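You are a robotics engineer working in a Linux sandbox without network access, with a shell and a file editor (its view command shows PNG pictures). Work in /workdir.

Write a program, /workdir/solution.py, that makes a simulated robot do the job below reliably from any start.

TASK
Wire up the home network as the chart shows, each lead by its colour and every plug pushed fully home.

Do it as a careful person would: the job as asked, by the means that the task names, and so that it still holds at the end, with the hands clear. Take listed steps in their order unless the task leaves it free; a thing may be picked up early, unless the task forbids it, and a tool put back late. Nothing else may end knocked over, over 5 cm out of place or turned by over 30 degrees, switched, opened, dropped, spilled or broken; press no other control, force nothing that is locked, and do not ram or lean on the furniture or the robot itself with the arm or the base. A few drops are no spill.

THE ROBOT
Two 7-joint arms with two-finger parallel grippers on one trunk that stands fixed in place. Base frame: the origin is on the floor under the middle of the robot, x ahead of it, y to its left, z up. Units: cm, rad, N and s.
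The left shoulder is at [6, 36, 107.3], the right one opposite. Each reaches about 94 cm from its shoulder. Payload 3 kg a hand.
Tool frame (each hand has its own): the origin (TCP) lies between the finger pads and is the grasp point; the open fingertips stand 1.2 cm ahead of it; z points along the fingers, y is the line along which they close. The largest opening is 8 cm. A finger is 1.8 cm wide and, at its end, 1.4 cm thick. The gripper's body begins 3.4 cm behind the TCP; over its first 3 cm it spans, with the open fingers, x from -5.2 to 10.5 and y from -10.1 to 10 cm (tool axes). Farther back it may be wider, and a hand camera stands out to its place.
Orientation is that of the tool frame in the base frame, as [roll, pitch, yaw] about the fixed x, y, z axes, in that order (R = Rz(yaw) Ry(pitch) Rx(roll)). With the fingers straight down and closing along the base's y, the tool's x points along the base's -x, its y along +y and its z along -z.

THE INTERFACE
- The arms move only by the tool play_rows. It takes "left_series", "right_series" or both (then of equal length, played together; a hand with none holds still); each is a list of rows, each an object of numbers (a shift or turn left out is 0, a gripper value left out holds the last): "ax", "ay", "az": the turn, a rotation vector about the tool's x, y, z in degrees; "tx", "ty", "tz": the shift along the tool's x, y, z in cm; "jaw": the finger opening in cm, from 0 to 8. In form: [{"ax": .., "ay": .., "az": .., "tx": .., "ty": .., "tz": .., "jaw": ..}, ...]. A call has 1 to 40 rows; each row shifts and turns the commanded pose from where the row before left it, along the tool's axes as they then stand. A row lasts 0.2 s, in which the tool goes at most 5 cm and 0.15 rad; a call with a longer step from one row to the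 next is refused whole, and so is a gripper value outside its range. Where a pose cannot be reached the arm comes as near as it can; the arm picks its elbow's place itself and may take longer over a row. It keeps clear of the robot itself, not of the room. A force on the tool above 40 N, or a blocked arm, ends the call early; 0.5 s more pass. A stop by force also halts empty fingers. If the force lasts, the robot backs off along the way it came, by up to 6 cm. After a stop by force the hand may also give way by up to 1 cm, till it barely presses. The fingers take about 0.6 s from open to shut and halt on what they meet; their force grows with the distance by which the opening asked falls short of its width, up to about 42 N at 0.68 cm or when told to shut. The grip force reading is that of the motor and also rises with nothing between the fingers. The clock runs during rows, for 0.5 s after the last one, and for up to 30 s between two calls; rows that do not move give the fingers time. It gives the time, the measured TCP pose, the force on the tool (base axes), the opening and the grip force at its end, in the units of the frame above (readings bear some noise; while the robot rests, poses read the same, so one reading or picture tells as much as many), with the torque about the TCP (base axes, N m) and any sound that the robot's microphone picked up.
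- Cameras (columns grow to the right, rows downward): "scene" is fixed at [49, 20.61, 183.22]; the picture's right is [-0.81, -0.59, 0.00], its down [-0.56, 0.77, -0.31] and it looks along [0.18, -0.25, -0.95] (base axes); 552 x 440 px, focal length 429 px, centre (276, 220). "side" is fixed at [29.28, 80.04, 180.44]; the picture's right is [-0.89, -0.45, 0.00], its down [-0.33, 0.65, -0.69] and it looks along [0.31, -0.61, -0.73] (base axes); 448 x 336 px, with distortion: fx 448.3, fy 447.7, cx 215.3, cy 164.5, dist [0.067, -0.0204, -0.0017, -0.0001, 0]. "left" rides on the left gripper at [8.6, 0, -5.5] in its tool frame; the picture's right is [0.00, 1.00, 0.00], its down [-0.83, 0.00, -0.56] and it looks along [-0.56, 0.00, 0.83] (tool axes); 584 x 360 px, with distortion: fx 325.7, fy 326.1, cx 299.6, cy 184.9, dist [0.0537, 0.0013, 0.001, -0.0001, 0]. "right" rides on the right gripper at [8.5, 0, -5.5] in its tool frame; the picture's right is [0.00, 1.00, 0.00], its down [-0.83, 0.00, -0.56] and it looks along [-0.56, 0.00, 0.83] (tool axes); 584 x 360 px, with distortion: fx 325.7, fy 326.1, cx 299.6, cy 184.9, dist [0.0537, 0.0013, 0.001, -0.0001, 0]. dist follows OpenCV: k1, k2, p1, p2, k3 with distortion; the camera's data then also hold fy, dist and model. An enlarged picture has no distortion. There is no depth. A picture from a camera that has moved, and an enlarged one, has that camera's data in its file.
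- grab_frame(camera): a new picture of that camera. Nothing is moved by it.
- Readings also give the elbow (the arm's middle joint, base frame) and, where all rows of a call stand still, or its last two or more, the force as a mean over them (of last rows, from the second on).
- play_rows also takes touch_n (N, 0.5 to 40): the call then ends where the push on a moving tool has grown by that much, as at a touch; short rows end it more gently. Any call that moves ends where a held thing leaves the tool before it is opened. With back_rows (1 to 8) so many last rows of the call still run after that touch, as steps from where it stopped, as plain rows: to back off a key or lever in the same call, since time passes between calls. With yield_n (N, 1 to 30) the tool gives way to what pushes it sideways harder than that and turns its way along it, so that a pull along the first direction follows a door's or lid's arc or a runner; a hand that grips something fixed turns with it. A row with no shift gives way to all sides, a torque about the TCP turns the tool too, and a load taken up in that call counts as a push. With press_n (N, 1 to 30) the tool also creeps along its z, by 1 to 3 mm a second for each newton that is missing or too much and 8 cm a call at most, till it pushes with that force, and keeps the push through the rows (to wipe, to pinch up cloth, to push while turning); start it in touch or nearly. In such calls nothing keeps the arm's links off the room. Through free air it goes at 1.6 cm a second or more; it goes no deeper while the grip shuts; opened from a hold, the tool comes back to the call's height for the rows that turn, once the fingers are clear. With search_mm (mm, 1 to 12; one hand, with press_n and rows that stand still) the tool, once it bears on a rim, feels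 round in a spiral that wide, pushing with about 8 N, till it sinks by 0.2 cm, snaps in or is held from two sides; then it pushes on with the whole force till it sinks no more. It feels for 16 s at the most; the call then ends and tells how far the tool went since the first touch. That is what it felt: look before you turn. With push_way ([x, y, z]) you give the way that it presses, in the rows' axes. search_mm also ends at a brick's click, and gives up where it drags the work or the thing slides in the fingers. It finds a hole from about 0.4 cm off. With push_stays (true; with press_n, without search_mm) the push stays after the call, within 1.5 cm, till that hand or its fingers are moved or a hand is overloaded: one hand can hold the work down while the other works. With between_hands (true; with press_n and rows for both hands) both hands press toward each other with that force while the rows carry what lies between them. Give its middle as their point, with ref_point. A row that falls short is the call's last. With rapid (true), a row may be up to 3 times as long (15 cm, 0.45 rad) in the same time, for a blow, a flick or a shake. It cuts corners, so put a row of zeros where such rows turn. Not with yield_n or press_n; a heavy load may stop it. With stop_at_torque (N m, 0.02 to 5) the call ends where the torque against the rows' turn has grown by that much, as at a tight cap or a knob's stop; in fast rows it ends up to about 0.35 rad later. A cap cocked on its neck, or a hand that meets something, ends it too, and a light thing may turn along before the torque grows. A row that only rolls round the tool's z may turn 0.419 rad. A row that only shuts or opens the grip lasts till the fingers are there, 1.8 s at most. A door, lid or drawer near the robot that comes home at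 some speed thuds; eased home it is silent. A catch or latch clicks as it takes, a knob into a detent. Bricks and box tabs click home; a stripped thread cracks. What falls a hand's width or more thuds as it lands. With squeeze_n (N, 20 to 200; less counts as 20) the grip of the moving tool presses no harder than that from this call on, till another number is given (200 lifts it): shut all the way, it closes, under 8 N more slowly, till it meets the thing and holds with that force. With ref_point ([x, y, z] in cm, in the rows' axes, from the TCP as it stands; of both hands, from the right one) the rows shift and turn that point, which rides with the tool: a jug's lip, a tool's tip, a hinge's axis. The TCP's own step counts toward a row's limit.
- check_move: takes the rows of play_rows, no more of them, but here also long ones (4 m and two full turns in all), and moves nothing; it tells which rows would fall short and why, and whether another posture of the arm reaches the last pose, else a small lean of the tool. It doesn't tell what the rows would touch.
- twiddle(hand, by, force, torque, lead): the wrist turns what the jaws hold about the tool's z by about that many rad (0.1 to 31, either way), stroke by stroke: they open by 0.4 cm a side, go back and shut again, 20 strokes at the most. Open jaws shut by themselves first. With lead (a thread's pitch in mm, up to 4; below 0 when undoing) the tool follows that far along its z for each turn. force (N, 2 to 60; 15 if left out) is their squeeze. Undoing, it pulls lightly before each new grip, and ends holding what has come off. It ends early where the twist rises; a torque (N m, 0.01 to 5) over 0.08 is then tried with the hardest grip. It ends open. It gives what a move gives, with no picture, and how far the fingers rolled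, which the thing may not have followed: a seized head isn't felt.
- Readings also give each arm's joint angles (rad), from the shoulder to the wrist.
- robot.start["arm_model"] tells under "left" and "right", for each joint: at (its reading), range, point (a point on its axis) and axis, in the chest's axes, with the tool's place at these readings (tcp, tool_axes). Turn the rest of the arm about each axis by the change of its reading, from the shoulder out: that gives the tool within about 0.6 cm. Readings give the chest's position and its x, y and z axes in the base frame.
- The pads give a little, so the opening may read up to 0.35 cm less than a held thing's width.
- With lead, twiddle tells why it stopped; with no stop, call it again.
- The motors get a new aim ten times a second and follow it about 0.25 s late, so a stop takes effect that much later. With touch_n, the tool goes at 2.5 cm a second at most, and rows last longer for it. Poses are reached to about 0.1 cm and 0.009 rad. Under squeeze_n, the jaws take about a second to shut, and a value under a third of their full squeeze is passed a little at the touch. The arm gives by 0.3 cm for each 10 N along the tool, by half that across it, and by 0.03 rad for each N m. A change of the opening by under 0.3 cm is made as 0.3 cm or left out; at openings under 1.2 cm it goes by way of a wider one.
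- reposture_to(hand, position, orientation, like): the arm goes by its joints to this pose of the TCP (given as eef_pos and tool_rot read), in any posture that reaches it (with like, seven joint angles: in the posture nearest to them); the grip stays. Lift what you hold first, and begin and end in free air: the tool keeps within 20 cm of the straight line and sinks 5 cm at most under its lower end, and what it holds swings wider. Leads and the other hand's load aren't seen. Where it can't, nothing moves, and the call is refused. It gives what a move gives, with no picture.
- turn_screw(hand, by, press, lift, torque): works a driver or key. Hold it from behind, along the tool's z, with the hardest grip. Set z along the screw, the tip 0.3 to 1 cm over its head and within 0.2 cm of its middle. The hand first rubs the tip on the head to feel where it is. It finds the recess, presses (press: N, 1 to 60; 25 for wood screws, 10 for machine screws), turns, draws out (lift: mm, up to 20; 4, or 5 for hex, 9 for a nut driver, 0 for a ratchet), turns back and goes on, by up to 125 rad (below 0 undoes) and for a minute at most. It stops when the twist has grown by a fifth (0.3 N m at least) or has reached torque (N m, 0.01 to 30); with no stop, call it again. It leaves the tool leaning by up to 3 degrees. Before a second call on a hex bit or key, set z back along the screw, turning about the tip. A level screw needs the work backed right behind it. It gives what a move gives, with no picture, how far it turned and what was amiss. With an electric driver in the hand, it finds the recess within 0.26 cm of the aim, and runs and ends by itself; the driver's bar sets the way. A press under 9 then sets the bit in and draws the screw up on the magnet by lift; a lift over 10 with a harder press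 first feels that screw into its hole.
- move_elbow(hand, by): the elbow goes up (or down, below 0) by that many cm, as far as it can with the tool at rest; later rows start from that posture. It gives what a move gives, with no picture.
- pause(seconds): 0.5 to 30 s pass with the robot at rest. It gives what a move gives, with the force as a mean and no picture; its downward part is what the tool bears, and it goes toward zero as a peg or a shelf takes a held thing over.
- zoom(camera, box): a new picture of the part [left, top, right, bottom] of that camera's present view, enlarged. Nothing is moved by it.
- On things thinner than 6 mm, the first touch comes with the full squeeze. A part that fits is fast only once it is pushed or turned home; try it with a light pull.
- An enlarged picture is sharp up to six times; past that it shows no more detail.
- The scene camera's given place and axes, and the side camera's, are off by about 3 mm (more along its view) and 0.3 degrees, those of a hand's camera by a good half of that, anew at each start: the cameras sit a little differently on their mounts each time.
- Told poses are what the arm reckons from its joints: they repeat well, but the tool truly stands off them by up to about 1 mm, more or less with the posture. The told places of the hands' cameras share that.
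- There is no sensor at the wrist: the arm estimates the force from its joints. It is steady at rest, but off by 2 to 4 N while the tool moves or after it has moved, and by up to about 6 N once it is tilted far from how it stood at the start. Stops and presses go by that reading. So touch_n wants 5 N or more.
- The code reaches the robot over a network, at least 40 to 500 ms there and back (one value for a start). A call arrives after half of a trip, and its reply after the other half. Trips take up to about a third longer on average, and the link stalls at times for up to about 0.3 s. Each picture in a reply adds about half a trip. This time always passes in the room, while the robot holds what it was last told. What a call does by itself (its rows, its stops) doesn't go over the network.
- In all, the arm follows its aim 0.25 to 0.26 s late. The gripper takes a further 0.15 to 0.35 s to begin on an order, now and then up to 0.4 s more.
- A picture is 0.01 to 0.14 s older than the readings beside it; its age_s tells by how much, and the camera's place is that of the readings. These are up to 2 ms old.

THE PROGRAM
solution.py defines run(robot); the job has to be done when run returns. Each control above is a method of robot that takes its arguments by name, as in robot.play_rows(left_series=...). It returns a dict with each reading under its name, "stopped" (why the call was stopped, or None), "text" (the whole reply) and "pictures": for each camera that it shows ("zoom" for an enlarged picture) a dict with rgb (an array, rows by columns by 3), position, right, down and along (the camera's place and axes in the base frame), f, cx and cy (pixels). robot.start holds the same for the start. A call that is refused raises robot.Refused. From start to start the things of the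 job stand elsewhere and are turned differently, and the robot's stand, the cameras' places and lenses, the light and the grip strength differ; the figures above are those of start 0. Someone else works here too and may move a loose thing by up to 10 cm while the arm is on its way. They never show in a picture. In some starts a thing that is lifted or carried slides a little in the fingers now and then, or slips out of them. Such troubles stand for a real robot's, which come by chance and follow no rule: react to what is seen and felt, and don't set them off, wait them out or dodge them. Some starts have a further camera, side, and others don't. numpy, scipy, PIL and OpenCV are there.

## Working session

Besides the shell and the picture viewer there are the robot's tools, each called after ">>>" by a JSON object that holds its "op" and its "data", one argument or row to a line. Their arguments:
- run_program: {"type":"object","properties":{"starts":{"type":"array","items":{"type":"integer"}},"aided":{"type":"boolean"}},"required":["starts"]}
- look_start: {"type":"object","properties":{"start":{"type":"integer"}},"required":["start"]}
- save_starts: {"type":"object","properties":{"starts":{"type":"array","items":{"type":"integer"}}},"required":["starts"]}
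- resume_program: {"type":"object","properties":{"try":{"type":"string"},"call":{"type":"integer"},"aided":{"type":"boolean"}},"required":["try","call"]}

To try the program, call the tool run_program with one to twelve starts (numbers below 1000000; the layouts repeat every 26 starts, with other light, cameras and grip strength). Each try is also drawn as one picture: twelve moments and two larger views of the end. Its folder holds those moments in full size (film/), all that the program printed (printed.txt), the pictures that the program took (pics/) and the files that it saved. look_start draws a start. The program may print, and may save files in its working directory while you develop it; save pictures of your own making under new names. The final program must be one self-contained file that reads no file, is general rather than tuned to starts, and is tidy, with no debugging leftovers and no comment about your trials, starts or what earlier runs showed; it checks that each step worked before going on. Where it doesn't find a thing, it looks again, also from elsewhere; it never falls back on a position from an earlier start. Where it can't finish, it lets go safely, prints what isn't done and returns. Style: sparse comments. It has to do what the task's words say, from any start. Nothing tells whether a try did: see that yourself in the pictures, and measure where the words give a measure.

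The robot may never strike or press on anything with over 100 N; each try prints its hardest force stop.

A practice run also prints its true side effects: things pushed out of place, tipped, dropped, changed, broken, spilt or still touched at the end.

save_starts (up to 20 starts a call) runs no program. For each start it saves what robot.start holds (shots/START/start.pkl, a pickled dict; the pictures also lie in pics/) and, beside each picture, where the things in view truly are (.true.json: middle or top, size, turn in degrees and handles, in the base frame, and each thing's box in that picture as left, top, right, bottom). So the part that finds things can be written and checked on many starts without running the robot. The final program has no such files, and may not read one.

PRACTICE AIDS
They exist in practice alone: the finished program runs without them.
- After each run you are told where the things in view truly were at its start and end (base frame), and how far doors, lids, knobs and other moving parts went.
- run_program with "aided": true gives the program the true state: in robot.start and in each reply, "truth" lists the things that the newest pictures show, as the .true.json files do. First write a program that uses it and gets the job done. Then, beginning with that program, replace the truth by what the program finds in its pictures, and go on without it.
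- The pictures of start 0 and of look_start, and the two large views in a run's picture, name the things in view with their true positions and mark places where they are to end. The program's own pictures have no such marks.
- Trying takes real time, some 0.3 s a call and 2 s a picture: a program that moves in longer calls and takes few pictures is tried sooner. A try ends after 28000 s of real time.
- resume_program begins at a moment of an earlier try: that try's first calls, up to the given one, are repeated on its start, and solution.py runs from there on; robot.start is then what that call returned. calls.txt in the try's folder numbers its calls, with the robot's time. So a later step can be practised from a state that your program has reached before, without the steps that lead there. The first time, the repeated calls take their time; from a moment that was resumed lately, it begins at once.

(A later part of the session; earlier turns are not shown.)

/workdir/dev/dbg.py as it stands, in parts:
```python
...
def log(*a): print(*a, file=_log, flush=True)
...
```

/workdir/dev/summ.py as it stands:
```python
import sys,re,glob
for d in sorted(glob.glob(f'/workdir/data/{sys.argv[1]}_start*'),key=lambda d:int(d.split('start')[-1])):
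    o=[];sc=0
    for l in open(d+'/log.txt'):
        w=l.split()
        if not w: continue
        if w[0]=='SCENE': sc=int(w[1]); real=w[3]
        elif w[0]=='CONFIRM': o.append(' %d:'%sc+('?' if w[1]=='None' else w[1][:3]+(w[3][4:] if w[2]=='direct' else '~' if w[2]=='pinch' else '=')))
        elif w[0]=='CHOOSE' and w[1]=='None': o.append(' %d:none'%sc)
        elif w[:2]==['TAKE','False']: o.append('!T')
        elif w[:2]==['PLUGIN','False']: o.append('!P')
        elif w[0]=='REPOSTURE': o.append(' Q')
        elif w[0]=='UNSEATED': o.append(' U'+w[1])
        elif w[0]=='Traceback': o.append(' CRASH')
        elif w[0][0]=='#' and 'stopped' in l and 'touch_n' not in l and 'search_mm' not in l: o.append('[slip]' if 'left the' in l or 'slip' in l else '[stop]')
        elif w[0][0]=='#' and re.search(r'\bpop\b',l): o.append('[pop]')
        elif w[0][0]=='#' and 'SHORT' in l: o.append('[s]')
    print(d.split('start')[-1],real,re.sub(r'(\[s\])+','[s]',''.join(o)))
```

```bash
cd /workdir; python3 dev/summ.py 011; cat dev/lib.py; cat dev/lg.sh dev/pp.py dev/maps.py dev/maps2.py; du -sh data runs pics; df -h /workdir | tail -1
```

```text
1 r3284  0:blu~ 2:red~ 4:gre9 6:gre7 8:blu~ 11:blu6 13:blu~ 15:blu~ 17:blu8 19:red0 21:red2!P 23:red2 25:bla1 27:bla~[pop] U1 U1 30:yel~ 32:bla~!T 34:bla~!T 36:bla~!T 38:? 41:bla~!T 44:bla~!T 46:bla4!T 48:yel~[stop][stop][stop][stop][stop][stop][stop][stop][stop][stop] U6 U6 U7[stop][stop] 51:blu~[stop][stop] U2 U2 54:gre7[pop] 56:red2 58:blu6[pop] 60:yel3 62:yel~ 64:yel5!T 66:bla~ 68:yel~ 71:yel5!T 73:yel~ 76:yel5!T 78:yel~ 80:yel5!T 82:yel5!T 84:bla~ 86:yel5 88:bla4 90:bla~ 92:bla~ Q 94:bla~ 97:bla1
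2 r1448  0:red0 2:red~ 4:blu~ 6:red~ 8:red2 10:gre7 12:gre~ 14:gre~ 16:gre9 18:yel~ 20:blu6 22:blu~[stop][stop][stop][stop][stop][stop][stop][stop][stop] U6 U6[stop][stop] 25:blu8 27:blu6[pop] 29:yel5 31:yel3 33:bla1 35:bla4
3 r1665  0:yel3 2:yel5 4:blu~ 6:red~ 8:bla~ 10:red0 12:red~ 14:red2!P 16:red2 18:blu6!P 20:gre7 22:gre9 24:bla~ 26:blu6 28:blu8 30:bla~ 32:bla1 34:bla~ 36:bla4
4 r2812  0:blu~ 2:red~ 4:gre7 6:gre9[slip]!P 8:gre9 10:red0 12:red2 14:yel5!P 16:bla1 18:bla~ 20:bla4 22:blu~ 24:blu6 26:blu8 28:yel5!T 30:yel5!T 32:yel3!T Q 34:yel5!T 36:yel3!T 38:yel5!T 40:yel3!T 42:yel5!T 44:yel3!T 46:yel5!T 48:yel5!T 50:yel3!T 52:yel3!T Q 54:yel5!T 56:yel3!T 58:yel5!T 60:yel3!T 62:yel5!T 64:yel3!T 66:yel5!T 68:yel3!T Q 70:yel5!T 72:yel3!T 74:yel5!T 76:yel5!T 78:yel5!T 80:yel3!T 82:yel3!T 84:yel5!T 86:yel3!T 88:yel3!T Q 90:yel3!T 92:yel3!T 94:yel3!T 96:yel3!T Q 98:yel3!T 100:yel3!T 102:yel3!T 104:yel3!T Q 106:yel5!T 108:yel3!T 110:yel3!T 112:yel3!T Q 114:yel5!T 116:yel3!T 118:yel5!T
5 r1159  0:red~ 3:blu~ 5:yel3 7:yel5 9:gre7 11:gre9 13:red0 15:red~ 17:red2 19:blu6 21:blu~ 23:blu8 25:bla4 27:bla~ 29:bla1
6 r1860  0:red~ 2:blu~ 4:bla1 6:bla~ 8:bla~ 10:bla~ 12:blu6 14:blu~ 17:blu8 19:gre9 21:gre7 23:red~ 25:bla4 27:red2 29:yel5[s] 31:red~[stop] 33:red~[stop] 35:yel3 37:? 41:red~[pop] U1 U1 46:bla1 48:red0
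7 r1246  0:red~ 2:yel5 4:yel~ Q 6:yel3 8:gre9 10:gre~ 12:gre7 14:red0 16:red~ 18:red2 20:blu6 22:blu~ 24:blu8 26:bla4 28:bla1
8 r2031  0:blu= 2:red0 4:red~ 6:red2!P 8:yel5!P 10:red2!P 12:red2 14:blu8 16:blu6 18:bla4 20:bla1 22:yel5!P 24:yel5!P 26:gre9 28:gre7 30:yel5 32:yel~ 34:yel~ 36:yel3[s]
9 r1414  0:red0 2:red~ 4:blu= 6:red2 8:bla1 10:bla~ 12:bla~ 14:yel5 16:yel3 18:bla~ 20:bla4 22:blu= 24:blu~ 26:gre7 28:gre9 30:blu8 32:blu6
10 r1578  0:gre9 2:gre~ 4:red~ 6:gre7 8:yel~ 10:bla4 12:bla~ 14:bla1 16:red2 18:red0 20:yel~ 22:blu= 24:yel~ 26:blu= 28:yel5!P 30:blu8 32:blu6 34:yel5 36:yel3
11 r1469  0:yel3!P 2:blu~ 4:red~ 6:blu6 8:blu~ 10:blu8 12:red0 Q 14:red2 16:gre9 18:gre7 20:yel5!P 22:bla1 24:bla4 26:yel5!P 28:yel5 30:yel~ 32:yel3
21 r1469  0:blu~ 2:red0 4:blu6 6:blu~ 8:blu8 10:bla4 12:bla1 14:red~[pop] U1 U1 17:bla~ 19:bla=!T Q 21:red2 23:bla1 25:yel5[slip]!P 27:gre9 29:gre~ 31:gre~ 33:gre7 35:yel5 37:yel~ 39:yel3
import glob, json, os, sys, pickle
sys.path.insert(0, '/workdir/dev')
from mont import mont
exec(''.join(open(f).read() for f in sorted(glob.glob('/workdir/parts/*.py'))))
np.set_printoptions(precision=2, suppress=True, linewidth=200)
def pic(f):
    d = json.load(open(f[:-4]+'.json')); d['rgb'] = cv2.imread(f)[..., ::-1].copy(); return d
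PAL = dict(red=(0,0,255), yellow=(0,220,255), green=(0,200,0), blue=(255,80,0), black=(0,0,0))
def maskim(v):
    o = np.full(v.rgb.shape, 255, np.uint8); o[v.plain] = 215
    for c, m in v.masks.items(): o[m] = PAL[c]
    o[v.blind] = (255,150,255)
    return o
def truth_of(s):
    T={}
    for f in glob.glob(f'/workdir/shots/{s}/pics/*.true.json'):
        for t in json.load(open(f))['things']:
            if 'plug' in t['name']: T[tuple(t['centre'])]=t
    return list(T.values())
def mapim(leads, plugs, devices, edge, k=10):
    im=np.full((50*k,140*k,3),235,np.uint8)
    P=lambda p:(int((35-p[1])*k),int((14-p[0])*k))
    for lo,hi in devices: cv2.rectangle(im,P(lo),P(hi),(150,150,150),-1)
    cv2.line(im,P((edge,35)),P((edge,-105)),(120,120,120),1)
    for c,(pts,r) in leads.items():
        for p,q in zip(pts,r): cv2.circle(im,P(p),max(1,int(q*k)),PAL[c],-1 if p[2]<1.2 else 1)
    for p in plugs:
        cv2.arrowedLine(im,P(p.middle),P(p.point(3)),(255,0,255),1,tipLength=.2)
    return im
KIND=dict(red='power',black='power',yellow='lan',green='lan',blue='lan')
CAM_AXES=np.array([[0,1,0],[-.829,0,-.559],[-.559,0,.829]]).T
def load_view(f, W, eyes, opening=8):
    v=View(pic(f),W); v.hand='left' if 'left' in os.path.basename(f) else 'right'
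    tool=v.pose@Frame((8.55,0,-5.5),Rotation.from_matrix(CAM_AXES).as_matrix()).inverse()
    v.tool=tool; v.pose=v.pose@eyes[v.hand]; v.mark_fingers(tool,opening); return v
def load_cal(d):
    c=pickle.load(open(d+'/cal.pkl','rb')); return Frame(*c['row']),c['places'],{h:Frame(*e) for h,e in c['eyes'].items()}
class Run:
    """Offline access to a logged try."""
    def __init__(s, d):
        s.d = d if d.startswith('/') else '/workdir/' + d
        D = pickle.load(open(s.d + '/dbg.pkl', 'rb')); s.scenes, s.looks, s.cal = D['scenes'], D['looks'], D['cal']
        s.W = Frame(*s.cal['row']); s.eyes = {h: Frame(*e) for h, e in s.cal['eyes'].items()}; s.chart = s.cal['chart']
        s.bench = Bench.__new__(Bench); b = s.bench; b.ports = s.cal['places']; b.middle = (b.ports[0] + b.ports[-1]) / 2 * Y; b.table = s.cal['table']
        b.devices, first = [], 0
        for _, kinds, overhang, height in DEVICES:
            left, right = b.ports[first, 1], b.ports[first + len(kinds) - 1, 1]
            b.devices.append(((0, right - overhang, 0), (DEVICE_DEPTH, left + overhang, height))); first += len(kinds)
    def file(s, n):
        fs = [f for f in glob.glob(f'{s.d}/[0-9]*.png') + glob.glob(f'{s.d}/pics/*.png') if not os.path.basename(f).startswith('000')]
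        fs.sort(key=lambda f: int(os.path.basename(f).split('_')[0]))
        return fs[sorted(s.looks).index(n)]
    def view(s, n):
        L = s.looks[n]; v = View(pic(s.file(n)), s.W); v.hand = L['hand']; v.pose = v.pose @ s.eyes[v.hand]
        v.tool = Frame(*L['tool']); v.mark_fingers(v.tool, L['width']); v.n = n; v.truth = L['truth']; return v
    def scene(s, i):
        S = s.scenes[i]; return Scene([s.view(n) for n in S['views']], s.bench, s.chart, S['seated'])
def draw_plug(im, v, p, col=(255, 0, 255), k=1):
    sh = p.shape; uv = v.project(p.pose.out(corners((-sh.body, -sh.width / 2, -sh.height / 2), (0, sh.width / 2, sh.height / 2))))[0]
    if np.abs(uv).max() > 3000: return
    cv2.polylines(im, [cv2.convexHull(np.round((uv + .5) * k).astype(np.int32))], True, col, 1)
    a, b = np.round((v.project(p.point(np.array([0, 1.2])))[0] + .5) * k).astype(int); cv2.line(im, tuple(map(int, a)), tuple(map(int, b)), col, 1)
def true_plug(t):
    sh = SHAPES[KIND[t[0]]]; ax = turn(UP, t[2])
    return Plug(t[0], sh, Frame(t[1] - ax[:, 0] * (sh.nose - sh.body - BOOT) / 2, ax))
class FakeRig:
    def __init__(s, R): s.R = R
    def shoulder(s, h): return s.R.W.into(s.R.cal['shoulders'][h])
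    def passable(s, *a): return True
def job_of(R, i):
    J = Job.__new__(Job); S = R.scenes[i]
    J.rig = FakeRig(R); J.bench = R.bench; J.chart = R.chart; J.seated = set(S['seated']); J.setbacks = dict(S['setbacks']); J.misses = list(S['misses']); return J
def scene_map(sc, grips=(), rests=(), k=10):
    im = mapim({c: (sc.cords[c], sc.radii[c]) for c in COLOURS}, [p for c in COLOURS for p in sc.plugs(c)], sc.bench.devices, sc.bench.table[0][0], k)
    P = lambda p: (int((35 - p[1]) * k), int((14 - p[0]) * k))
    for pose, op, col in [(g.pose, g.opening, (200, 0, 200)) for g in grips if g] + [(r, .5, (0, 140, 255)) for r in rests]:
        for lo, hi in finger_boxes(op)[:2] + [((-2, -10.1, -4), (2, 10.1, -3.4))]:
            cv2.polylines(im, [cv2.convexHull(np.array([P(q) for q in hand_frame(pose).out(corners(lo, hi))], np.int32))], True, col, 1)
    return im[4 * k:46 * k, 10 * k:130 * k]
def gs(g): return g and '%s %s port%d %s cost%.1f %s open%.1f behind%.1f flip%d' % (g.colour, 'direct' if g.direct else 'pinch' if g.strand else 'body', g.port, g.hand, g.cost, g.pose[:5].round(1), g.opening, g.behind, g.flip)
#!/bin/bash
# usage: lg.sh run_start scene [lines] [width]
awk -v s=$2 '$1=="SCENE"{on=($2==s)} on' /workdir/data/$1/log.txt | grep -v -E "^SCENE|^  near|TEXT" | sed -E 's/ +/ /g; s/stopped in row//; s/\((left|right) hand\)//; s/the force on the tool/force/; s/array//g; s/ t[0-9]+ / /' | cut -c1-${4:-150} | head -${3:-30}
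import sys; sys.path.insert(0,'/workdir/dev')
from lib import *
ims=[];lab=[]
for a in sys.argv[3:]:
    d,ns=a.split(':'); R=Run('data/'+d)
    for n in map(int,ns.split(',')):
        n=min(k for k in R.looks if k>=n); ims.append(R.file(n)); lab.append(f'{d[9:]}#{n}')
mont(ims,int(sys.argv[1]),'/workdir/v/a.png',float(sys.argv[2]),lab)
"""Top-down maps of logged overview scenes with the grip that the present planner picks."""
import sys; sys.path.insert(0,'/workdir/dev')
from lib import *
R=Run(sys.argv[1]); idx=list(map(int,sys.argv[2:])) or [i for i,S in enumerate(R.scenes) if len(S['views'])>3]
ims=[]
for i in idx:
    sc=R.scene(i); J=job_of(R,i); g=J.choose(sc); print(i,gs(g))
    rest=[Planner(J.rig,sc,J.misses).resting_pose(g)] if g and not g.direct else []
    ims.append(scene_map(sc,[g],rest,10 if len(idx)<7 else 6))
mont(ims,1 if len(idx)<4 else 2 if len(idx)<15 else 3,'/workdir/v/a.png',1,idx)
"""Maps of logged scenes with the logged grip and rest. usage: cols run:scene,scene ..."""
import sys,re; sys.path.insert(0,'/workdir/dev')
from lib import *
ims=[];lab=[]
for a in sys.argv[2:]:
    d,ns=a.split(':'); R=Run('data/'+d); txt=open(R.d+'/log.txt').read()
    for i in map(int,ns.split(',')):
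        part=txt[txt.index('SCENE %d '%i):]; m=re.search(r'CONFIRM (\w+) (\w+) .*?\[(.*?)\] open([\d.]+)',part[:part.find('TAKE')+1]); gr=[];rest=[]
        if m:
            gr=[Grip(0,'',np.r_[np.fromstring(m[3],sep=' '),0],float(m[4]),'',0)]
            if m[2]!='direct': rest=[np.fromstring(re.search(r'REST \[(.*?)\]',part)[1],sep=' ')]
        im=scene_map(R.scene(i),gr,rest,8); ims.append(im[:, 60:860]); lab.append(f'{d[9:]}:{i}')
mont(ims,int(sys.argv[1]),'/workdir/v/a.png',1,lab)
1.1G	data
1.3G	runs
4.0K	pics
/dev/vda        252G  4.8G   77G   6% /
```

```bash
cd /workdir; dev/lg.sh 011_start4 13 45 260
```

```text
(no output)
```

```bash
cd /workdir; dev/lg.sh 011_start4 14 30 260; dev/lg.sh 011_start4 28 12 260;  dev/lg.sh 011_start4 32 12 260; grep -E "^SCENE (14|16|28|30|32) |^  near (15|29|31|33) " data/011_start4/log.txt | cut -c1-400
```

```text
 CHOOSE yellow direct port5 left cost1.5 [-18.8 -35.8 1.5 -92.8 15.1] open3.1 behind0.0 flip0
 #234 l 7 [-18.78 -35.75 8.53 -92.54 15.3 0.09] w 7.99 F [-0. -1. -1.] q0.4,0.5,0.1
 CONFIRM yellow direct port5 left cost1.4 [-18.9 -36.1 1.5 -91.5 12.2] open3.1 behind0.0 flip0
 #237 l 5 [-18.88 -36.06 3.64 -91.46 12.32 -0.09] w 3.13 F [ 0. -0. -1.] q0.5,0.6,0.0
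 #238 l 5 [-18.82 -36.03 1.92 -91.46 12.38 -0.09] w 3.13 F [ 0. -1. -0.] {'touch_n': 8} q0.5,0.7,0.0
 #239 l 11 [-18.83 -36.09 1.4 -91.46 11.92 -0.03] w 3.13 F [ 1. -0. 0.] {'touch_n': 6}  7 : force changed q0.5,0.7,0.0
 #240 l 2 [-18.83 -36.1 1.55 -91.46 11.92 -0.03] w 3.13 F [ 1. 0. -1.] q0.5,0.7,0.0
 #241 l 1 [-18.9 -36.05 1.52 -91.46 11.92 -0.03] w 1.39 F [ 1. -0. -0.] q0.5,0.7,0.0
 TAKE True
 #242 inhand [('yellow', ([-18.84, -37. , 0.68]), ([ 0.06, -0.95, -0.84]), -91.0, 90)]
 #243 l 13 [-11.86 -36.1 7.96 -42.3 11.17 -0.21] w 1.39 F [-1. -1. -1.] q0.7,0.7,-0.3
 #244 l 12 [ -5.84 -36.1 5.22 0.17 9.91 -0.21] w 1.39 F [-1. 1. -0.] q0.8,0.9,-0.5
 #245 inhand [('yellow', ([ -4.84, -36.11, 4.38]), ([ 1. , -0.01, -0.84]), 0.0, 88)]
 #246 l 5 [ -4.03 -36.22 5.16 0.17 9.91 -0.21] w 1.39 F [-1. -1. -1.] {'touch_n': 8} q0.8,1.0,-0.5
 #247 l 5 [ -2.48 -36.25 5.23 -0.06 8.42 -0.09] w 1.39 F [-2. 0. -0.] {'press_n': 25, 'search_mm': 4}  5 : it sank and bears again, or is held from two sides; the commanded pose is now the measured one q0.8,1.0,-0.5
 #248 inhand [('yellow', ([ -1.54, -36.21, 4.38]), ([ 0.94, 0.04, -0.85]), 0.0, 87)]
 #249 l 7 [ -5.84 -36.13 5.2 -0.13 9.51 0.09] w 1.39 F [-0. -1. -1.] q0.8,0.9,-0.5
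 #250 inhand [('yellow', ([ -4.84, -36.11, 4.28]), ([ 1. , 0.02, -0.92]), -1.0, 87)]
 #251 l 5 [ -4.02 -36.2 5.15 -0.01 9.57 -0.32] w 1.39 F [ 0. -1. -1.] {'touch_n': 8} q0.8,1.0,-0.5
 #252 l 5 [ -2.56 -36.17 5.23 -1.04 9.17 -0.09] w 1.39 F [-1. -0. -1.] {'press_n': 25, 'search_mm': 8}  5 : it sank and bears again, or is held from two sides; the commanded pose is now the measured one q0.8,1.0,-0.4
 #253 inhand [('yellow', ([ -1.54, -36.11, 4.38]), ([ 1.02, 0.06, -0.85]), -1.0, 87)]
 #254 l 7 [ -5.85 -36.22 5.15 -0. 9.63 0.09] w 1.39 F [ 1. -1. -2.] q0.8,0.9,-0.4
 #255 inhand [('yellow', ([ -4.84, -36.21, 4.28]), ([ 1.01, 0.01, -0.87]), 0.0, 86)]
 PLUGIN False
 REST [-19. -36.05 1.96 -32.01 12.17 0. ]
 #256 l 19 [-19.03 -36.04 2.01 -31.81 12.32 -0.21] w 1.39 F [ 0. -1. 0.] q0.7,0.7,-0.2
 #257 l 1 [-19.03 -36.05 1.99 -31.81 12.32 -0.21] w 2.62 F [-0. -2. -1.] q0.7,0.7,-0.2
 #258 l 10 [-19.89 -35.51 14.99 -31.81 0.11 -0.21] w 2.62 F [ 1. 0. -0.] q0.9,0.4,-0.4
 CHOOSE yellow direct port5 left cost1.4 [-20.7 -35.7 1.5 -38.7 10.8] open3.1 behind0.0 flip0
 #448 l 6 [-20.71 -35.7 8.47 -38.86 10.89 0.09] w 7.99 F [-0. -1. -0.] q1.1,0.6,-0.5
 CONFIRM yellow direct port5 left cost1.4 [-20.6 -35.9 1.5 -38.2 11.1] open3.1 behind0.0 flip0
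 #451 l 5 [-20.59 -36.01 3.78 -38.34 11.12 -0.02] w 3.06 F [ 0. 1. -1.] q1.0,0.7,-0.4
 #452 l 5 [-20.55 -36. 1.92 -37.83 11.12 0.03] w 3.06 F [ 1. -0. 1.] {'touch_n': 8} q1.0,0.7,-0.4
 #453 l 11 [-20.61 -35.88 1.41 -37.83 11.12 0.03] w 3.06 F [-1. -1. 1.] {'touch_n': 6}  8 : force changed q1.0,0.7,-0.4
 #454 l 2 [-20.64 -36.04 1.5 -38.34 11.06 -0.03] w 3.06 F [-0. -1. -1.] q1.0,0.7,-0.4
 #455 l 1 [-20.64 -36.04 1.49 -38.34 11.06 -0.03] w 1.12 F [-0. -1. -1.] q1.0,0.7,-0.4
 TAKE False
 #456 l 1 [-20.64 -36.04 1.5 -38.34 11.06 -0.03] w 2.31 F [-0. -1. -1.] q1.0,0.7,-0.4
 #457 l 10 [-21.38 -35.33 15.08 -38.63 0.11 -0.21] w 2.31 F [ 1. 0. -2.] q1.2,0.5,-0.7
 CHOOSE yellow direct port3 left cost1.4 [-21.4 -3.1 1.8 55.2 18.2] open3.1 behind0.0 flip0
 #496 l 7 [-21.43 -3.06 8.75 55.4 18.39 0.21] w 7.96 F [1. 1. 2.] q1.1,0.6,-0.9
 CONFIRM yellow direct port3 left cost1.5 [-21.4 -2.9 1.7 56.9 21.7] open3.1 behind0.0 flip0
 #499 l 5 [-21.32 -2.94 3.9 56.55 21.6 -0.02] w 3.13 F [ 0. 0. -1.] q0.9,0.7,-0.7
 #500 l 5 [-21.37 -2.93 2.06 56.95 21.6 0.09] w 3.13 F [ 1. -0. 2.] {'touch_n': 8} q0.8,0.7,-0.7
 #501 l 12 [-21.39 -2.96 1.53 56.95 21.6 0.09] w 3.13 F [ 1. 0. -0.] {'touch_n': 6}  9 : force changed q0.8,0.8,-0.6
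 #502 l 2 [-21.35 -2.97 1.62 57.07 22. -0.21] w 3.13 F [ 1. 0. -1.] q0.8,0.8,-0.6
 #503 l 1 [-21.3 -2.96 1.62 57.07 22. -0.21] w 1.12 F [ 1. 0. -1.] q0.8,0.8,-0.6
 TAKE False
 #504 l 1 [-21.3 -2.96 1.62 57.07 22. -0.21] w 2.35 F [ 1. 0. -1.] q0.8,0.8,-0.6
 #505 l 11 [-21.85 -3.75 15.02 56.84 -0. -0.09] w 2.35 F [ 1. 0. -4.] q1.1,0.4,-1.1
 REPOSTURE left [-0.27 0.26 -0.04 1.83 -0.04 1.22 -0.28] time_s: 746.6 left_eef_pos: [61.95, 54.1, 101.91] left_tool_rot: [-3.14, -0.176, -3.138] left_contac
SCENE 14 #220 r586 [0, 2, 7, 9] yel(-19,2,0.5 h93 p2 m0.03) yel(-19,-37,0.7 h-93 p5 m0.04) blu(-1,-79,0.8 h-50 p-4 m0.02) blu(-10,-47,0.6 h74 p3 m0.03) bla(-22,-32,0.6 h-95 p-3 m0.02) bla(-15,6,0.4 h79 p1 m0.03) 
  near 15 #233 r596 [0, 2, 7, 9] yel(-19,-37,0.6 h-91 p2 m0.02) blu(-11,-47,0.8 h81 p8 m0.02 ERR -0.1,0.4,0.1,8,8) 
SCENE 16 #261 r743 [0, 2, 7, 9] yel(-19,-37,0.8 h-43 p-8 m0.04) yel(-19,-4,0.9 h72 p-0 m0.04) blu(-1,-79,0.6 h-51 p-2 m0.02) blu(-10,-47,0.6 h73 p2 m0.03) bla(-22,-31,0.7 h-96 p0 m0.03) bla(-15,5,0.5 h89 p2 m0.03) 
SCENE 28 #436 r1243 [0, 1, 2, 4, 6, 7, 8, 9] yel(-20,-36,0.7 h-39 p1 m0.04) yel(-21,-2,1.0 h55 p-0 m0.11 ERR -0.1,0.0,0.1,-90,-4) 
  near 29 #447 r1250 [0, 1, 2, 4, 6, 7, 8, 9] yel(-20,-37,0.8 h-38 p1 m0.03) 
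SCENE 30 #460 r1277 [0, 1, 2, 4, 6, 7, 8, 9] yel(-20,-36,0.7 h-40 p1 m0.05) yel(-21,-2,1.0 h58 p-4 m0.11 ERR -0.1,-0.0,0.1,-87,-0) 
  near 31 #471 r1285 [0, 1, 2, 4, 6, 7, 8, 9] yel(-20,-37,0.8 h-40 p5 m0.03) 
SCENE 32 #484 r1313 [0, 1, 2, 4, 6, 7, 8, 9] yel(-20,-36,0.7 h-41 p1 m0.05) yel(-21,-2,0.9 h55 p-2 m0.11 ERR -0.1,-0.0,0.1,-90,-2) 
  near 33 #495 r1320 [0, 1, 2, 4, 6, 7, 8, 9] yel(-21,-2,0.9 h57 p2 m0.04 ERR 0.0,-0.1,0.0,-88,-2) 
```

```bash
cd /workdir; python3 dev/pp.py 3 1 011_start4:235,242,248,261,449,497; grep TEXT data/011_start4/log.txt | cut -c1-420 | head -12
```

```text
      TEXT ['the right tool went since the first touch: [0.93, 0.02, 0.09]']
      TEXT ['the right tool went since the first touch: [0.77, -0.03, 0.09]']
      TEXT ['the left tool went since the first touch: [0.81, 0.0, 0.1]']
      TEXT ['the left tool went since the first touch: [0.28, 0.0, 0.02]']
      TEXT ['the left tool went since the first touch: [0.67, -0.01, 0.05]']
      TEXT ['the left tool went since the first touch: [0.6, 0.0, 0.07]']
      TEXT ['the left tool went since the first touch: [0.54, 0.05, 0.01]']
      TEXT ['the left tool went since the first touch: [0.35, 0.03, 0.03]']
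      TEXT ['the left tool went since the first touch: [0.7, -0.01, 0.04]']
      TEXT ['the left tool went since the first touch: [0.61, -0.05, 0.01]']
      TEXT ['the left tool went since the first touch: [0.6, -0.01, 0.04]']
      TEXT ['the right tool went since the first touch: [1.21, 0.09, 0.12]']
```

View /workdir/v/a.png

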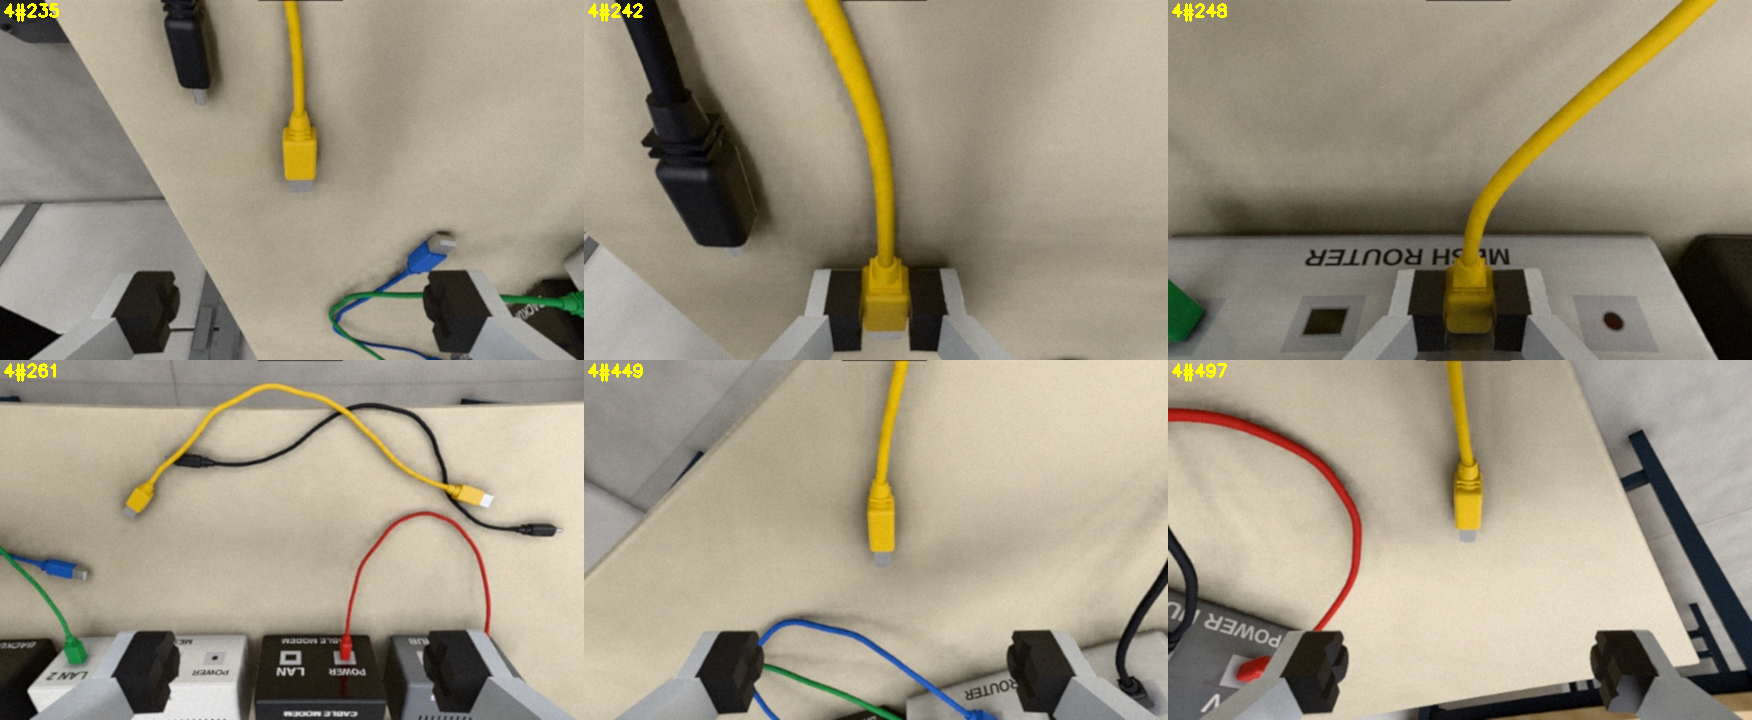

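```bash
cd /workdir; cat > dev/t8.py <<'E'
"""Insertions: what each search did."""
import sys,re,glob
ports=[0,-5.6,-15.6,-22,-31,-36.2,-41.4,-46.6,-57.8,-71.8]
for f in sorted(glob.glob(f'data/{sys.argv[1]}_*/log.txt')):
    L=open(f).read().split('\n'); sc=None
    for i,l in enumerate(L):
        if l.startswith('SCENE'): sc=l.split()[1]
        if 'CONFIRM' in l and 'None' not in l: conf=l.split(); 
        if 'search_mm' in l:
            ok='snap' in l
            if ok and len(sys.argv)<3: continue
            why=re.search(r'\} (.*?)(;|q-?\d)',l)[1].replace('stopped in row','')[:60]
            ih=lambda s: re.sub(r'array|\(|\)|\[|\]|\s+',' ',s.split('inhand')[-1]) if 'inhand' in s else '-'
            prev=next(x for x in L[i::-1] if 'inhand' in x)
            print(f[14:-8],sc,conf[1],conf[3],re.search(r'search_mm.: (\d+)',l)[1],ok,why,L[i+1].split(':')[-1][:-2],'|',re.sub(' +',' ',ih(prev)),'|',re.sub(' +',' ',ih(L[i+2])))
E
python3 dev/t8.py 011 | sed -e "s/it sank and bears again, or is held from two sides/SANK/" | cut -c1-260
```

```text
1 21 red port2 4 False      [0.26, 0.0, 0.08] |  'red', -4.9 , -15.58, 4.26 , 0.82, -0. , -0.84 , 0.0, 90  |  'red', -1.9 , -15.79, 4.26 , 0.72, -0.04, -0.9 , 0.0, 88 
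1 21 red port2 8 False  5 (left hand): it sank and bears again, or is held from two  [0.34, 0.0, 0.17] |  'red', -4.6 , -15.68, 5.06 , 0.75, -0.02, -0.94 , 0.0, 91  |  'red', -1.8 , -15.79, 4.36 , 0.72, -0.05, -0.91 , 0.0, 86 
10 10 black port4 4 False      [0.37, 0.11, 0.04] |  'black', -4.63, -31.02, 4.05 , 1.05, -0.05, -1.01 , 0.0, 90  |  'black', -1.63, -31.03, 4.25 , 0.98, -0.07, -0.96 , -2.0, 89 
10 28 yellow port5 4 False  5 (right hand): it sank and bears again, or is held from tw  [0.58, 0.02, -0.01] |  'yellow', -4.95, -36.12, 4.45 , 1. , 0.04, -0.74 , -180.0, 90  |  'yellow', -1.45, -36.33, 4.25 , 0.97, -0.02, -0.87 , 179.0, 87 
10 28 yellow port5 8 False  5 (right hand): it sank and bears again, or is held from tw  [0.55, 0.04, 0.0] |  'yellow', -4.85, -36.12, 4.25 , 1.02, -0.02, -0.88 , -180.0, 86  |  'yellow', -1.55, -36.33, 4.25 , 0.93, -0.04, -0.93 , 179.0, 86 
11 0 yellow port3 4 False  5 (left hand): it sank and bears again, or is held from two  [0.51, 0.04, 0.01] |  'yellow', -5.05, -22.05, 4.32 , 0.84, -0.06, -0.92 , 0.0, 89  |  'yellow', -1.85, -21.84, 4.22 , 0.79, -0.04, -0.98 , 0.0, 87 
11 0 yellow port3 8 False  5 (left hand): it sank and bears again, or is held from two  [0.56, -0.02, 0.02] |  'yellow', -5.05, -22.05, 4.12 , 0.82, -0.03, -1.01 , 0.0, 87  |  'yellow', -1.85, -21.84, 4.22 , 0.78, 0.04, -0.99 , 0.0, 87 
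11 20 yellow port5 4 False  5 (right hand): it sank and bears again, or is held from tw  [0.52, 0.03, 0.06] |  'yellow', -5.02, -36.15, 4.12 , 0.84, 0.07, -1.01 , -1.0, 89  |  'yellow', -1.72, -36.04, 4.22 , 0.84, 0.05, -0.97 , 0.0, 87 
11 20 yellow port5 8 False  5 (right hand): it sank and bears again, or is held from tw  [0.56, 0.0, 0.06] |  'yellow', -5.02, -36.05, 4.12 , 0.79, 0.11, -1. , 0.0, 87  |  'yellow', -1.72, -36.04, 4.22 , 0.82, 0.09, -1. , 0.0, 88 
11 26 yellow port5 4 False  5 (right hand): it sank and bears again, or is held from tw  [0.73, 0.01, 0.07] |  'yellow', -5.02, -36.05, 4.32 , 0.86, 0.09, -1. , 0.0, 90  |  'yellow', -1.52, -36.04, 4.22 , 0.85, 0.05, -1.02 , 0.0, 88 
11 26 yellow port5 8 False  5 (right hand): it sank and bears again, or is held from tw  [0.56, 0.01, 0.02] |  'yellow', -5.02, -36.05, 4.12 , 0.93, 0.11, -1.06 , 0.0, 88  |  'yellow', -1.72, -36.04, 4.22 , 0.88, 0.04, -1.05 , 0.0, 87 
2 35 black port4 4 False  5 (left hand): it sank and bears again, or is held from two  [0.34, -0.1, 0.13] |  'black', -4.82, -31. , 4.15 , 0.52, 0.01, -0.83 , 0.0, 89  |  'black', -1.62, -31. , 4.25 , 0.48, 0.07, -0.86 , 2.0, 87 
21 10 black port4 4 False  5 (left hand): it sank and bears again, or is held from two  [0.3, -0.15, 0.08] |  'black', -4.91, -31. , 4.24 , 0.82, -0.04, -0.83 , -1.0, 91  |  'black', -1.81, -31. , 4.14 , 0.79, 0.03, -0.91 , 3.0, 89 
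3 14 red port2 4 False  5 (left hand): it sank and bears again, or is held from two  [0.34, -0.16, 0.19] |  'red', -4.87, -15.55, 3.97 , 0.85, -0.02, -0.86 , 0.0, 92  |  'red', -1.67, -15.75, 4.17 , 0.83, 0.03, -0.79 , 3.0, 88 
3 14 red port2 8 False  5 (left hand): it sank and bears again, or is held from two  [0.34, 0.09, 0.21] |  'red', -4.77, -15.55, 3.97 , 0.85, 0.04, -0.81 , 0.0, 91  |  'red', -1.67, -15.55, 4.17 , 0.85, 0.03, -0.86 , -1.0, 88 
3 16 red port2 4 False  5 (left hand): it sank and bears again, or is held from two  [0.62, 0.06, 0.13] |  'red', -4.77, -15.65, 3.97 , 1.01, 0.04, -0.77 , 0.0, 90  |  'red', -1.47, -15.55, 4.07 , 0.97, -0.03, -0.69 , -2.0, 91 
3 18 blue port6 4 False  5 (right hand): it sank and bears again, or is held from tw  [0.56, -0.19, -0.82] |  'blue', -4.89, -41.35, 3.77 , 1.02, 0.08, -1.19 , 1.0, 114  |  'blue', -1.69, -41.45, 3.07 , 0.97, 0.01, -1.17 , 0.0, 118 
3 18 blue port6 8 False      [0.02, 0.5, -0.22] |  'blue', -4.99, -41.35, 3.87 , 0.91, 0.01, -1.08 , 1.0, 119  |  'blue', -2.19, -40.85, 3.67 , 0.91, -0.02, -1.14 , 0.0, 119 
4 12 red port2 4 False      [0.28, 0.0, 0.02] |  'red', -4.83, -15.51, 4.28 , 0.8 , 0.04, -0.87 , 0.0, 89  |  'red', -1.73, -15.61, 4.28 , 0.75, 0.02, -0.96 , 0.0, 89 
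4 14 yellow port5 4 False  5 (left hand): it sank and bears again, or is held from two  [0.6, 0.0, 0.07] |  'yellow', -4.84, -36.11, 4.38 , 1. , -0.01, -0.84 , 0.0, 88  |  'yellow', -1.54, -36.21, 4.38 , 0.94, 0.04, -0.85 , 0.0, 87 
4 14 yellow port5 8 False  5 (left hand): it sank and bears again, or is held from two  [0.54, 0.05, 0.01] |  'yellow', -4.84, -36.11, 4.28 , 1. , 0.02, -0.92 , -1.0, 87  |  'yellow', -1.54, -36.11, 4.38 , 1.02, 0.06, -0.85 , -1.0, 87 
4 16 black port1 4 False      [0.35, 0.03, 0.03] |  'black', -5.02, -5.61, 4.38 , 0.73, 0.04, -0.8 , 0.0, 90  |  'black', -1.62, -5.61, 4.28 , 0.73, 0.01, -0.88 , 0.0, 89 
6 27 red port2 4 False      [0.25, -0.04, 0.06] |  'red', -4.89, -15.55, 4.27 , 0.81, 0.02, -0.83 , -1.0, 91  |  'red', -1.79, -15.64, 4.17 , 0.73, -0.04, -0.91 , 2.0, 90 
6 29 yellow port5 4 False  5 (left hand): it sank and bears again, or is held from two  [0.55, -0.01, 0.06] |  'yellow', -5.05, -36.15, 4.17 , 0.75, -0.01, -1.04 , -1.0, 90  |  'yellow', -1.65, -36.14, 4.27 , 0.74, 0.04, -0.97 , 0.0, 89 
8 6 red port2 4 False      [0.33, 0.05, 0.22] |  'red', -4.89, -15.65, 4.56 , 1.36, -0.03, -1.19 , 0.0, 88  |  'red', -1.89, -15.55, 4.56 , 1.15, -0.01, -1.32 , 0.0, 82 
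8 6 red port2 8 False      [0.4, -0.03, 0.02] |  'red', -4.69, -15.55, 4.56 , 1.21, 0.02, -1.29 , -1.0, 83  |  'red', -1.89, -15.65, 4.46 , 1.1 , -0.05, -1.25 , 2.0, 85 
8 8 yellow port5 4 False  5 (left hand): it sank and bears again, or is held from two  [0.41, 0.04, 0.0] |  'yellow', -5.08, -36.15, 4.36 , 0.76, -0.02, -0.96 , -1.0, 87  |  'yellow', -1.68, -36.15, 4.36 , 0.8 , -0.05, -1.01 , -1.0, 86 
8 8 yellow port5 8 False  5 (left hand): it sank and bears again, or is held from two  [0.48, 0.01, -0.01] |  'yellow', -4.98, -36.15, 4.36 , 0.8 , -0.07, -1. , 0.0, 86  |  'yellow', -1.58, -36.15, 4.36 , 0.83, -0.01, -1. , 0.0, 87 
8 10 red port2 4 False  5 (left hand): it sank and bears again, or is held from two  [0.34, -0.02, 0.21] |  'red', -4.99, -15.55, 4.36 , 1.24, -0.05, -1.11 , 0.0, 86  |  'red', -1.89, -15.55, 4.56 , 1.11, 0.02, -1.24 , 0.0, 82 
8 10 red port2 8 False      [0.25, -0.01, -0.59] |  'red', -4.99, -15.65, 4.46 , 1.22, 0.01, -1.11 , -1.0, 87  |  'red', -1.89, -15.55, 4.06 , 1.18, -0.01, -0.97 , 0.0, 95 
8 12 red port2 4 False  5 (left hand): it sank and bears again, or is held from two  [0.63, -0.01, 0.14] |  'red', -4.89, -15.55, 4.36 , 1.39, 0.05, -0.63 , 0.0, 89  |  'red', -1.49, -15.55, 4.36 , 1.35, -0.03, -0.71 , 0.0, 86 
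8 22 yellow port5 4 False  5 (right hand): it sank and bears again, or is held from tw  [0.69, -0.04, 0.09] |  'yellow', -4.88, -36.25, 4.36 , 1.01, -0.08, -0.79 , 0.0, 90  |  'yellow', -1.48, -36.15, 4.36 , 1.03, -0.02, -0.81 , 0.0, 88 
8 22 yellow port5 8 False  5 (right hand): it sank and bears again, or is held from tw  [0.54, 0.0, 0.04] |  'yellow', -4.78, -36.15, 4.26 , 1.07, -0.02, -0.84 , 0.0, 88  |  'yellow', -1.58, -36.15, 4.36 , 1.1 , -0.03, -0.86 , 0.0, 87 
8 24 yellow port5 4 False  5 (right hand): it sank and bears again, or is held from tw  [0.52, 0.0, 0.02] |  'yellow', -4.88, -36.25, 4.36 , 0.92, -0.1 , -0.8 , -1.0, 88  |  'yellow', -1.58, -36.15, 4.36 , 0.89, -0.07, -0.84 , -1.0, 87 
8 24 yellow port5 8 False  5 (right hand): it sank and bears again, or is held from tw  [0.49, 0.04, -0.01] |  'yellow', -4.88, -36.15, 4.16 , 0.95, -0.07, -0.89 , 0.0, 86  |  'yellow', -1.68, -36.15, 4.36 , 0.92, -0.08, -0.88 , -1.0, 86 
```

```bash
cd /workdir; python3 dev/t8.py 011 all | grep True | sed -e "s/5 (.* hand): it sank and bears again, or is held from t[wo ]*/SANK/" | grep -E "yellow|port2" | tr -s ' ' | cut -c1-200
```

```text
1 23 red port2 4 True SANK[0.73, -0.03, 0.1] | 'red', -4.9 , -15.58, 4.16 , 0.84, -0.02, -0.88 , 0.0, 91 | 'red', -1.4 , -15.79, 4.26 , 0.79, -0.01, -0.91 , 0.0, 88 
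1 56 red port2 4 True SANK[0.78, 0.05, 0.13] | 'red', -4.9 , -15.58, 4.26 , 1.36, -0.06, -0.95 , 0.0, 92 | 'red', -1.4 , -15.69, 4.26 , 1.24, -0. , -1. , -1.0, 88 
1 60 yellow port3 4 True SANK[1.15, -0.23, -0.1] | 'yellow', -4.92, -22.08, 4.16 , 0.64, -0.02, -0.79 , 1.0, 90 | 'yellow', -1.32, -22.19, 4.06 , 0.67, -0.03, -0.79 , 0.0, 92 
1 86 yellow port5 4 True SANK[1.31, -0.19, -0.03] | 'yellow', -4.96, -36.18, 4.26 , 1.05, 0.01, -0.69 , 0.0, 93 | 'yellow', -1.26, -36.39, 4.16 , 1.04, -0.01, -0.84 , 0.0, 89 
10 16 red port2 4 True SANK[0.64, 0.01, 0.02] | 'red', -4.87, -15.62, 4.35 , 0.92, -0.03, -0.74 , 0.0, 87 | 'red', -1.27, -15.73, 4.25 , 0.82, -0.07, -0.83 , 0.0, 85 
10 34 yellow port5 4 True SANK[1.01, 0.03, 0.05] | 'yellow', -4.85, -36.12, 4.25 , 1.07, 0.03, -0.8 , -179.0, 90 | 'yellow', -1.05, -36.33, 4.15 , 1.09, -0. , -0.83 , -180.0, 89 
10 36 yellow port3 4 True SANK[1.0, -0.01, 0.13] | 'yellow', -4.89, -22.12, 4.15 , 1.07, -0.1 , -1.18 , -179.0, 93 | 'yellow', -0.99, -22.13, 4.25 , 1. , -0.06, -1.23 , -180.0, 88 
11 14 red port2 4 True SANK[0.65, 0.0, 0.03] | 'red', -5.16, -15.55, 4.32 , 0.58, -0.01, -0.87 , -1.0, 90 | 'red', -1.56, -15.44, 4.22 , 0.49, -0.02, -0.92 , 0.0, 88 
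11 28 yellow port5 4 True SANK[0.92, 0.02, 0.08] | 'yellow', -5.02, -36.15, 4.22 , 0.87, 0.05, -0.93 , 0.0, 90 | 'yellow', -1.32, -36.04, 4.22 , 0.9 , 0.04, -0.95 , -1.0, 88 
11 32 yellow port3 4 True SANK[0.93, 0.08, 0.1] | 'yellow', -5.15, -21.85, 4.02 , 0.77, 0.03, -1.06 , 1.0, 88 | 'yellow', -1.45, -21.84, 4.22 , 0.69, 0.03, -1.07 , -1.0, 88 
2 8 red port2 4 True SANK[0.78, -0.03, 0.14] | 'red', -4.66, -15.7 , 3.95 , 1.01, -0.04, -1.05 , 0.0, 92 | 'red', -1.26, -15.6 , 4.15 , 0.93, -0.02, -1.1 , 1.0, 91 
2 29 yellow port5 4 True SANK[0.6, 0.0, 0.03] | 'yellow', -4.71, -36.1 , 4.25 , 1.13, -0.01, -0.82 , -1.0, 89 | 'yellow', -1.01, -36.19, 4.25 , 1.17, -0.01, -0.81 , 0.0, 88 
2 31 yellow port3 4 True SANK[0.84, 0.03, -0.01] | 'yellow', -4.95, -22.1 , 4.25 , 1.02, -0.05, -0.92 , 0.0, 90 | 'yellow', -1.05, -21.99, 4.15 , 1.03, -0.05, -0.9 , 0.0, 90 
21 21 red port2 4 True SANK[0.75, 0.01, 0.14] | 'red', -4.94, -15.6 , 4.14 , 0.79, 0. , -0.96 , 0.0, 90 | 'red', -1.44, -15.5 , 4.24 , 0.8 , 0. , -1.02 , 0.0, 86 
21 35 yellow port5 4 True SANK[1.29, 0.16, -0.03] | 'yellow', -4.9 , -36.2 , 4.34 , 1.02, -0.04, -0.81 , -1.0, 90 | 'yellow', -1.2 , -36.1 , 4.24 , 1.03, -0.03, -0.85 , 0.0, 88 
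21 39 yellow port3 4 True SANK[0.91, 0.01, 0.09] | 'yellow', -5.03, -22.1 , 4.24 , 0.83, -0.09, -0.92 , 0.0, 90 | 'yellow', -1.23, -21.9 , 4.24 , 0.89, 0.02, -0.9 , 0.0, 88 
3 0 yellow port3 4 True SANK[0.91, 0.0, 0.05] | 'yellow', -4.68, -22.05, 4.07 , 1.02, 0.02, -0.93 , 1.0, 90 | 'yellow', -1.08, -22.05, 4.17 , 1.02, -0. , -0.88 , 0.0, 88 
3 2 yellow port5 4 True SANK[0.95, -0.02, 0.09] | 'yellow', -4.79, -36.15, 4.27 , 1.09, 0.04, -0.77 , 0.0, 93 | 'yellow', -1.09, -36.25, 4.07 , 1.04, 0.01, -0.88 , 0.0, 89 
3 16 red port2 8 True SANK[0.8, 0.01, 0.11] | 'red', -4.87, -15.55, 3.97 , 0.96, 0.09, -0.74 , 0.0, 92 | 'red', -1.27, -15.65, 4.07 , 0.91, -0.02, -0.77 , 0.0, 90 
4 12 red port2 8 True SANK[0.67, -0.01, 0.05] | 'red', -4.63, -15.61, 4.58 , 0.78, 0.1 , -0.88 , 0.0, 90 | 'red', -1.33, -15.61, 4.38 , 0.78, 0.03, -0.94 , 0.0, 87 
5 5 yellow port3 4 True SANK[0.93, -0.03, 0.1] | 'yellow', -4.94, -22.01, 4.2 , 1.11, -0.02, -0.86 , 1.0, 92 | 'yellow', -1.14, -22.11, 4.1 , 1.04, -0.01, -0.94 , 0.0, 90 
5 7 yellow port5 4 True SANK[0.69, 0.0, 0.04] | 'yellow', -4.74, -36.11, 4.1 , 1.13, 0.08, -1.41 , 0.0, 90 | 'yellow', -1.14, -36.31, 4.1 , 1.04, 0.01, -1.52 , 0.0, 89 
5 17 red port2 4 True SANK[0.66, -0.04, 0.07] | 'red', -4.94, -15.61, 4.1 , 0.88, 0. , -0.91 , 0.0, 91 | 'red', -1.34, -15.71, 4.1 , 0.85, -0.03, -0.97 , 0.0, 89 
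6 27 red port2 8 True SANK[0.73, -0.02, 0.09] | 'red', -4.69, -15.55, 4.27 , 0.78, 0.05, -0.92 , 0.0, 91 | 'red', -1.39, -15.54, 4.17 , 0.74, 0.01, -0.94 , 0.0, 89 
6 29 yellow port5 8 True SANK[1.01, -0.03, 0.08] | 'yellow', -4.95, -36.25, 4.27 , 0.86, -0.04, -1. , 0.0, 89 | 'yellow', -1.25, -36.14, 4.27 , 0.72, 0.02, -1. , 0.0, 88 
6 35 yellow port3 4 True SANK[1.05, 0.03, 0.17] | 'yellow', -4.98, -21.95, 4.17 , 0.93, 0.05, -0.97 , 1.0, 93 | 'yellow', -1.18, -21.94, 4.17 , 0.91, 0.08, -1.03 , 0.0, 90 
7 2 yellow port5 4 True SANK[1.32, 0.23, -0.04] | 'yellow', -4.85, -36.17, 4.28 , 1.08, 0.06, -0.88 , -1.0, 91 | 'yellow', -1.25, -35.97, 4.18 , 1.01, 0.06, -0.92 , 0.0, 90 
7 6 yellow port3 4 True SANK[0.94, 0.01, 0.07] | 'yellow', -5.06, -21.87, 4.28 , 0.94, 0.06, -0.85 , 1.0, 93 | 'yellow', -1.26, -21.77, 4.28 , 0.9 , 0.12, -0.87 , 1.0, 88 
7 18 red port2 4 True SANK[0.68, 0.09, 0.16] | 'red', -4.96, -15.47, 4.18 , 0.76, 0. , -0.97 , 0.0, 90 | 'red', -1.46, -15.27, 4.28 , 0.74, 0.11, -0.96 , -2.0, 87 
8 12 red port2 8 True SANK[0.76, -0.03, 0.15] | 'red', -4.59, -15.65, 4.26 , 1.59, -0.07, -0.66 , 0.0, 89 | 'red', -1.39, -15.55, 4.36 , 1.63, 0.04, -0.74 , 1.0, 87 
8 30 yellow port5 4 True SANK[0.89, 0.02, 0.07] | 'yellow', -4.88, -36.15, 4.26 , 1.02, -0.05, -0.79 , 0.0, 88 | 'yellow', -1.18, -36.14, 4.26 , 1. , -0.05, -0.87 , 0.0, 88 
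8 36 yellow port3 4 True SANK[0.63, 0.02, 0.04] | 'yellow', -4.89, -22.05, 4.36 , 0.9 , -0.06, -0.93 , 0.0, 89 | 'yellow', -1.19, -21.95, 4.36 , 0.95, -0.02, -0.9 , 0.0, 88 
9 6 red port2 4 True SANK[0.65, 0.01, 0.06] | 'red', -4.94, -15.65, 4.22 , 0.81, -0.03, -0.96 , -1.0, 89 | 'red', -1.34, -15.45, 4.32 , 0.8 , 0.02, -0.9 , 0.0, 88 
9 14 yellow port5 4 True SANK[0.97, 0.0, 0.06] | 'yellow', -4.94, -36.15, 4.22 , 0.94, 0.05, -1.03 , 0.0, 92 | 'yellow', -1.14, -36.05, 4.22 , 0.9 , 0.03, -1.05 , 1.0, 89 
9 16 yellow port3 4 True SANK[0.91, 0.01, 0.03] | 'yellow', -4.84, -21.95, 4.32 , 1.6 , 0.01, -0.97 , 0.0, 89 | 'yellow', -1.24, -21.85, 4.32 , 1.5 , 0.04, -0.95 , 1.0, 88 
```

```bash
cd /workdir; ls runs | head -50; ls runs/011_start8* ; cat runs/011_start8*/printed.txt | head -30; sed -n 1,12p runs/011_start8*/calls.txt | cut -c1-200
```

```text
003_start0
004_start0
005_start0
006_start0
006_start1
006_start11
006_start15
006_start17
006_start2
006_start21
006_start22
006_start23
006_start24
006_start25
006_start7
007_start0
007_start1
007_start2
007_start3
008_start10
008_start15
008_start17
008_start18
008_start2
008_start21
008_start24
008_start4
008_start5
008_start7
009_start0
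009_start2
009_start21
009_start7
010_start0
010_start2
010_start21
010_start7
011_start1
011_start10
011_start11
011_start2
011_start21
011_start3
011_start4
011_start5
011_start6
011_start7
011_start8
011_start9
calls.txt
dbg.pkl
film
film.png
log.txt
pics
printed.txt
solution.py
Traceback (most recent call last):
  File "solution.py", line 1394, in run
    print(''.join(_S['steps']), 'real %.0f' % (time.time() - _S['t0']), 'robot %.0f' % _S['last']['time_s'])
                                                                                       ~~~~~~~~~~^^^^^^^^^^
KeyError: 'time_s'
1 2.1 s play_rows
2 2.3 s grab_frame
3 2.6 s grab_frame
4 4.5 s play_rows
5 4.6 s grab_frame
6 5.0 s grab_frame
7 7.4 s play_rows
8 7.5 s grab_frame
9 7.9 s grab_frame
10 13.8 s play_rows
11 14.0 s grab_frame
12 14.4 s grab_frame
```

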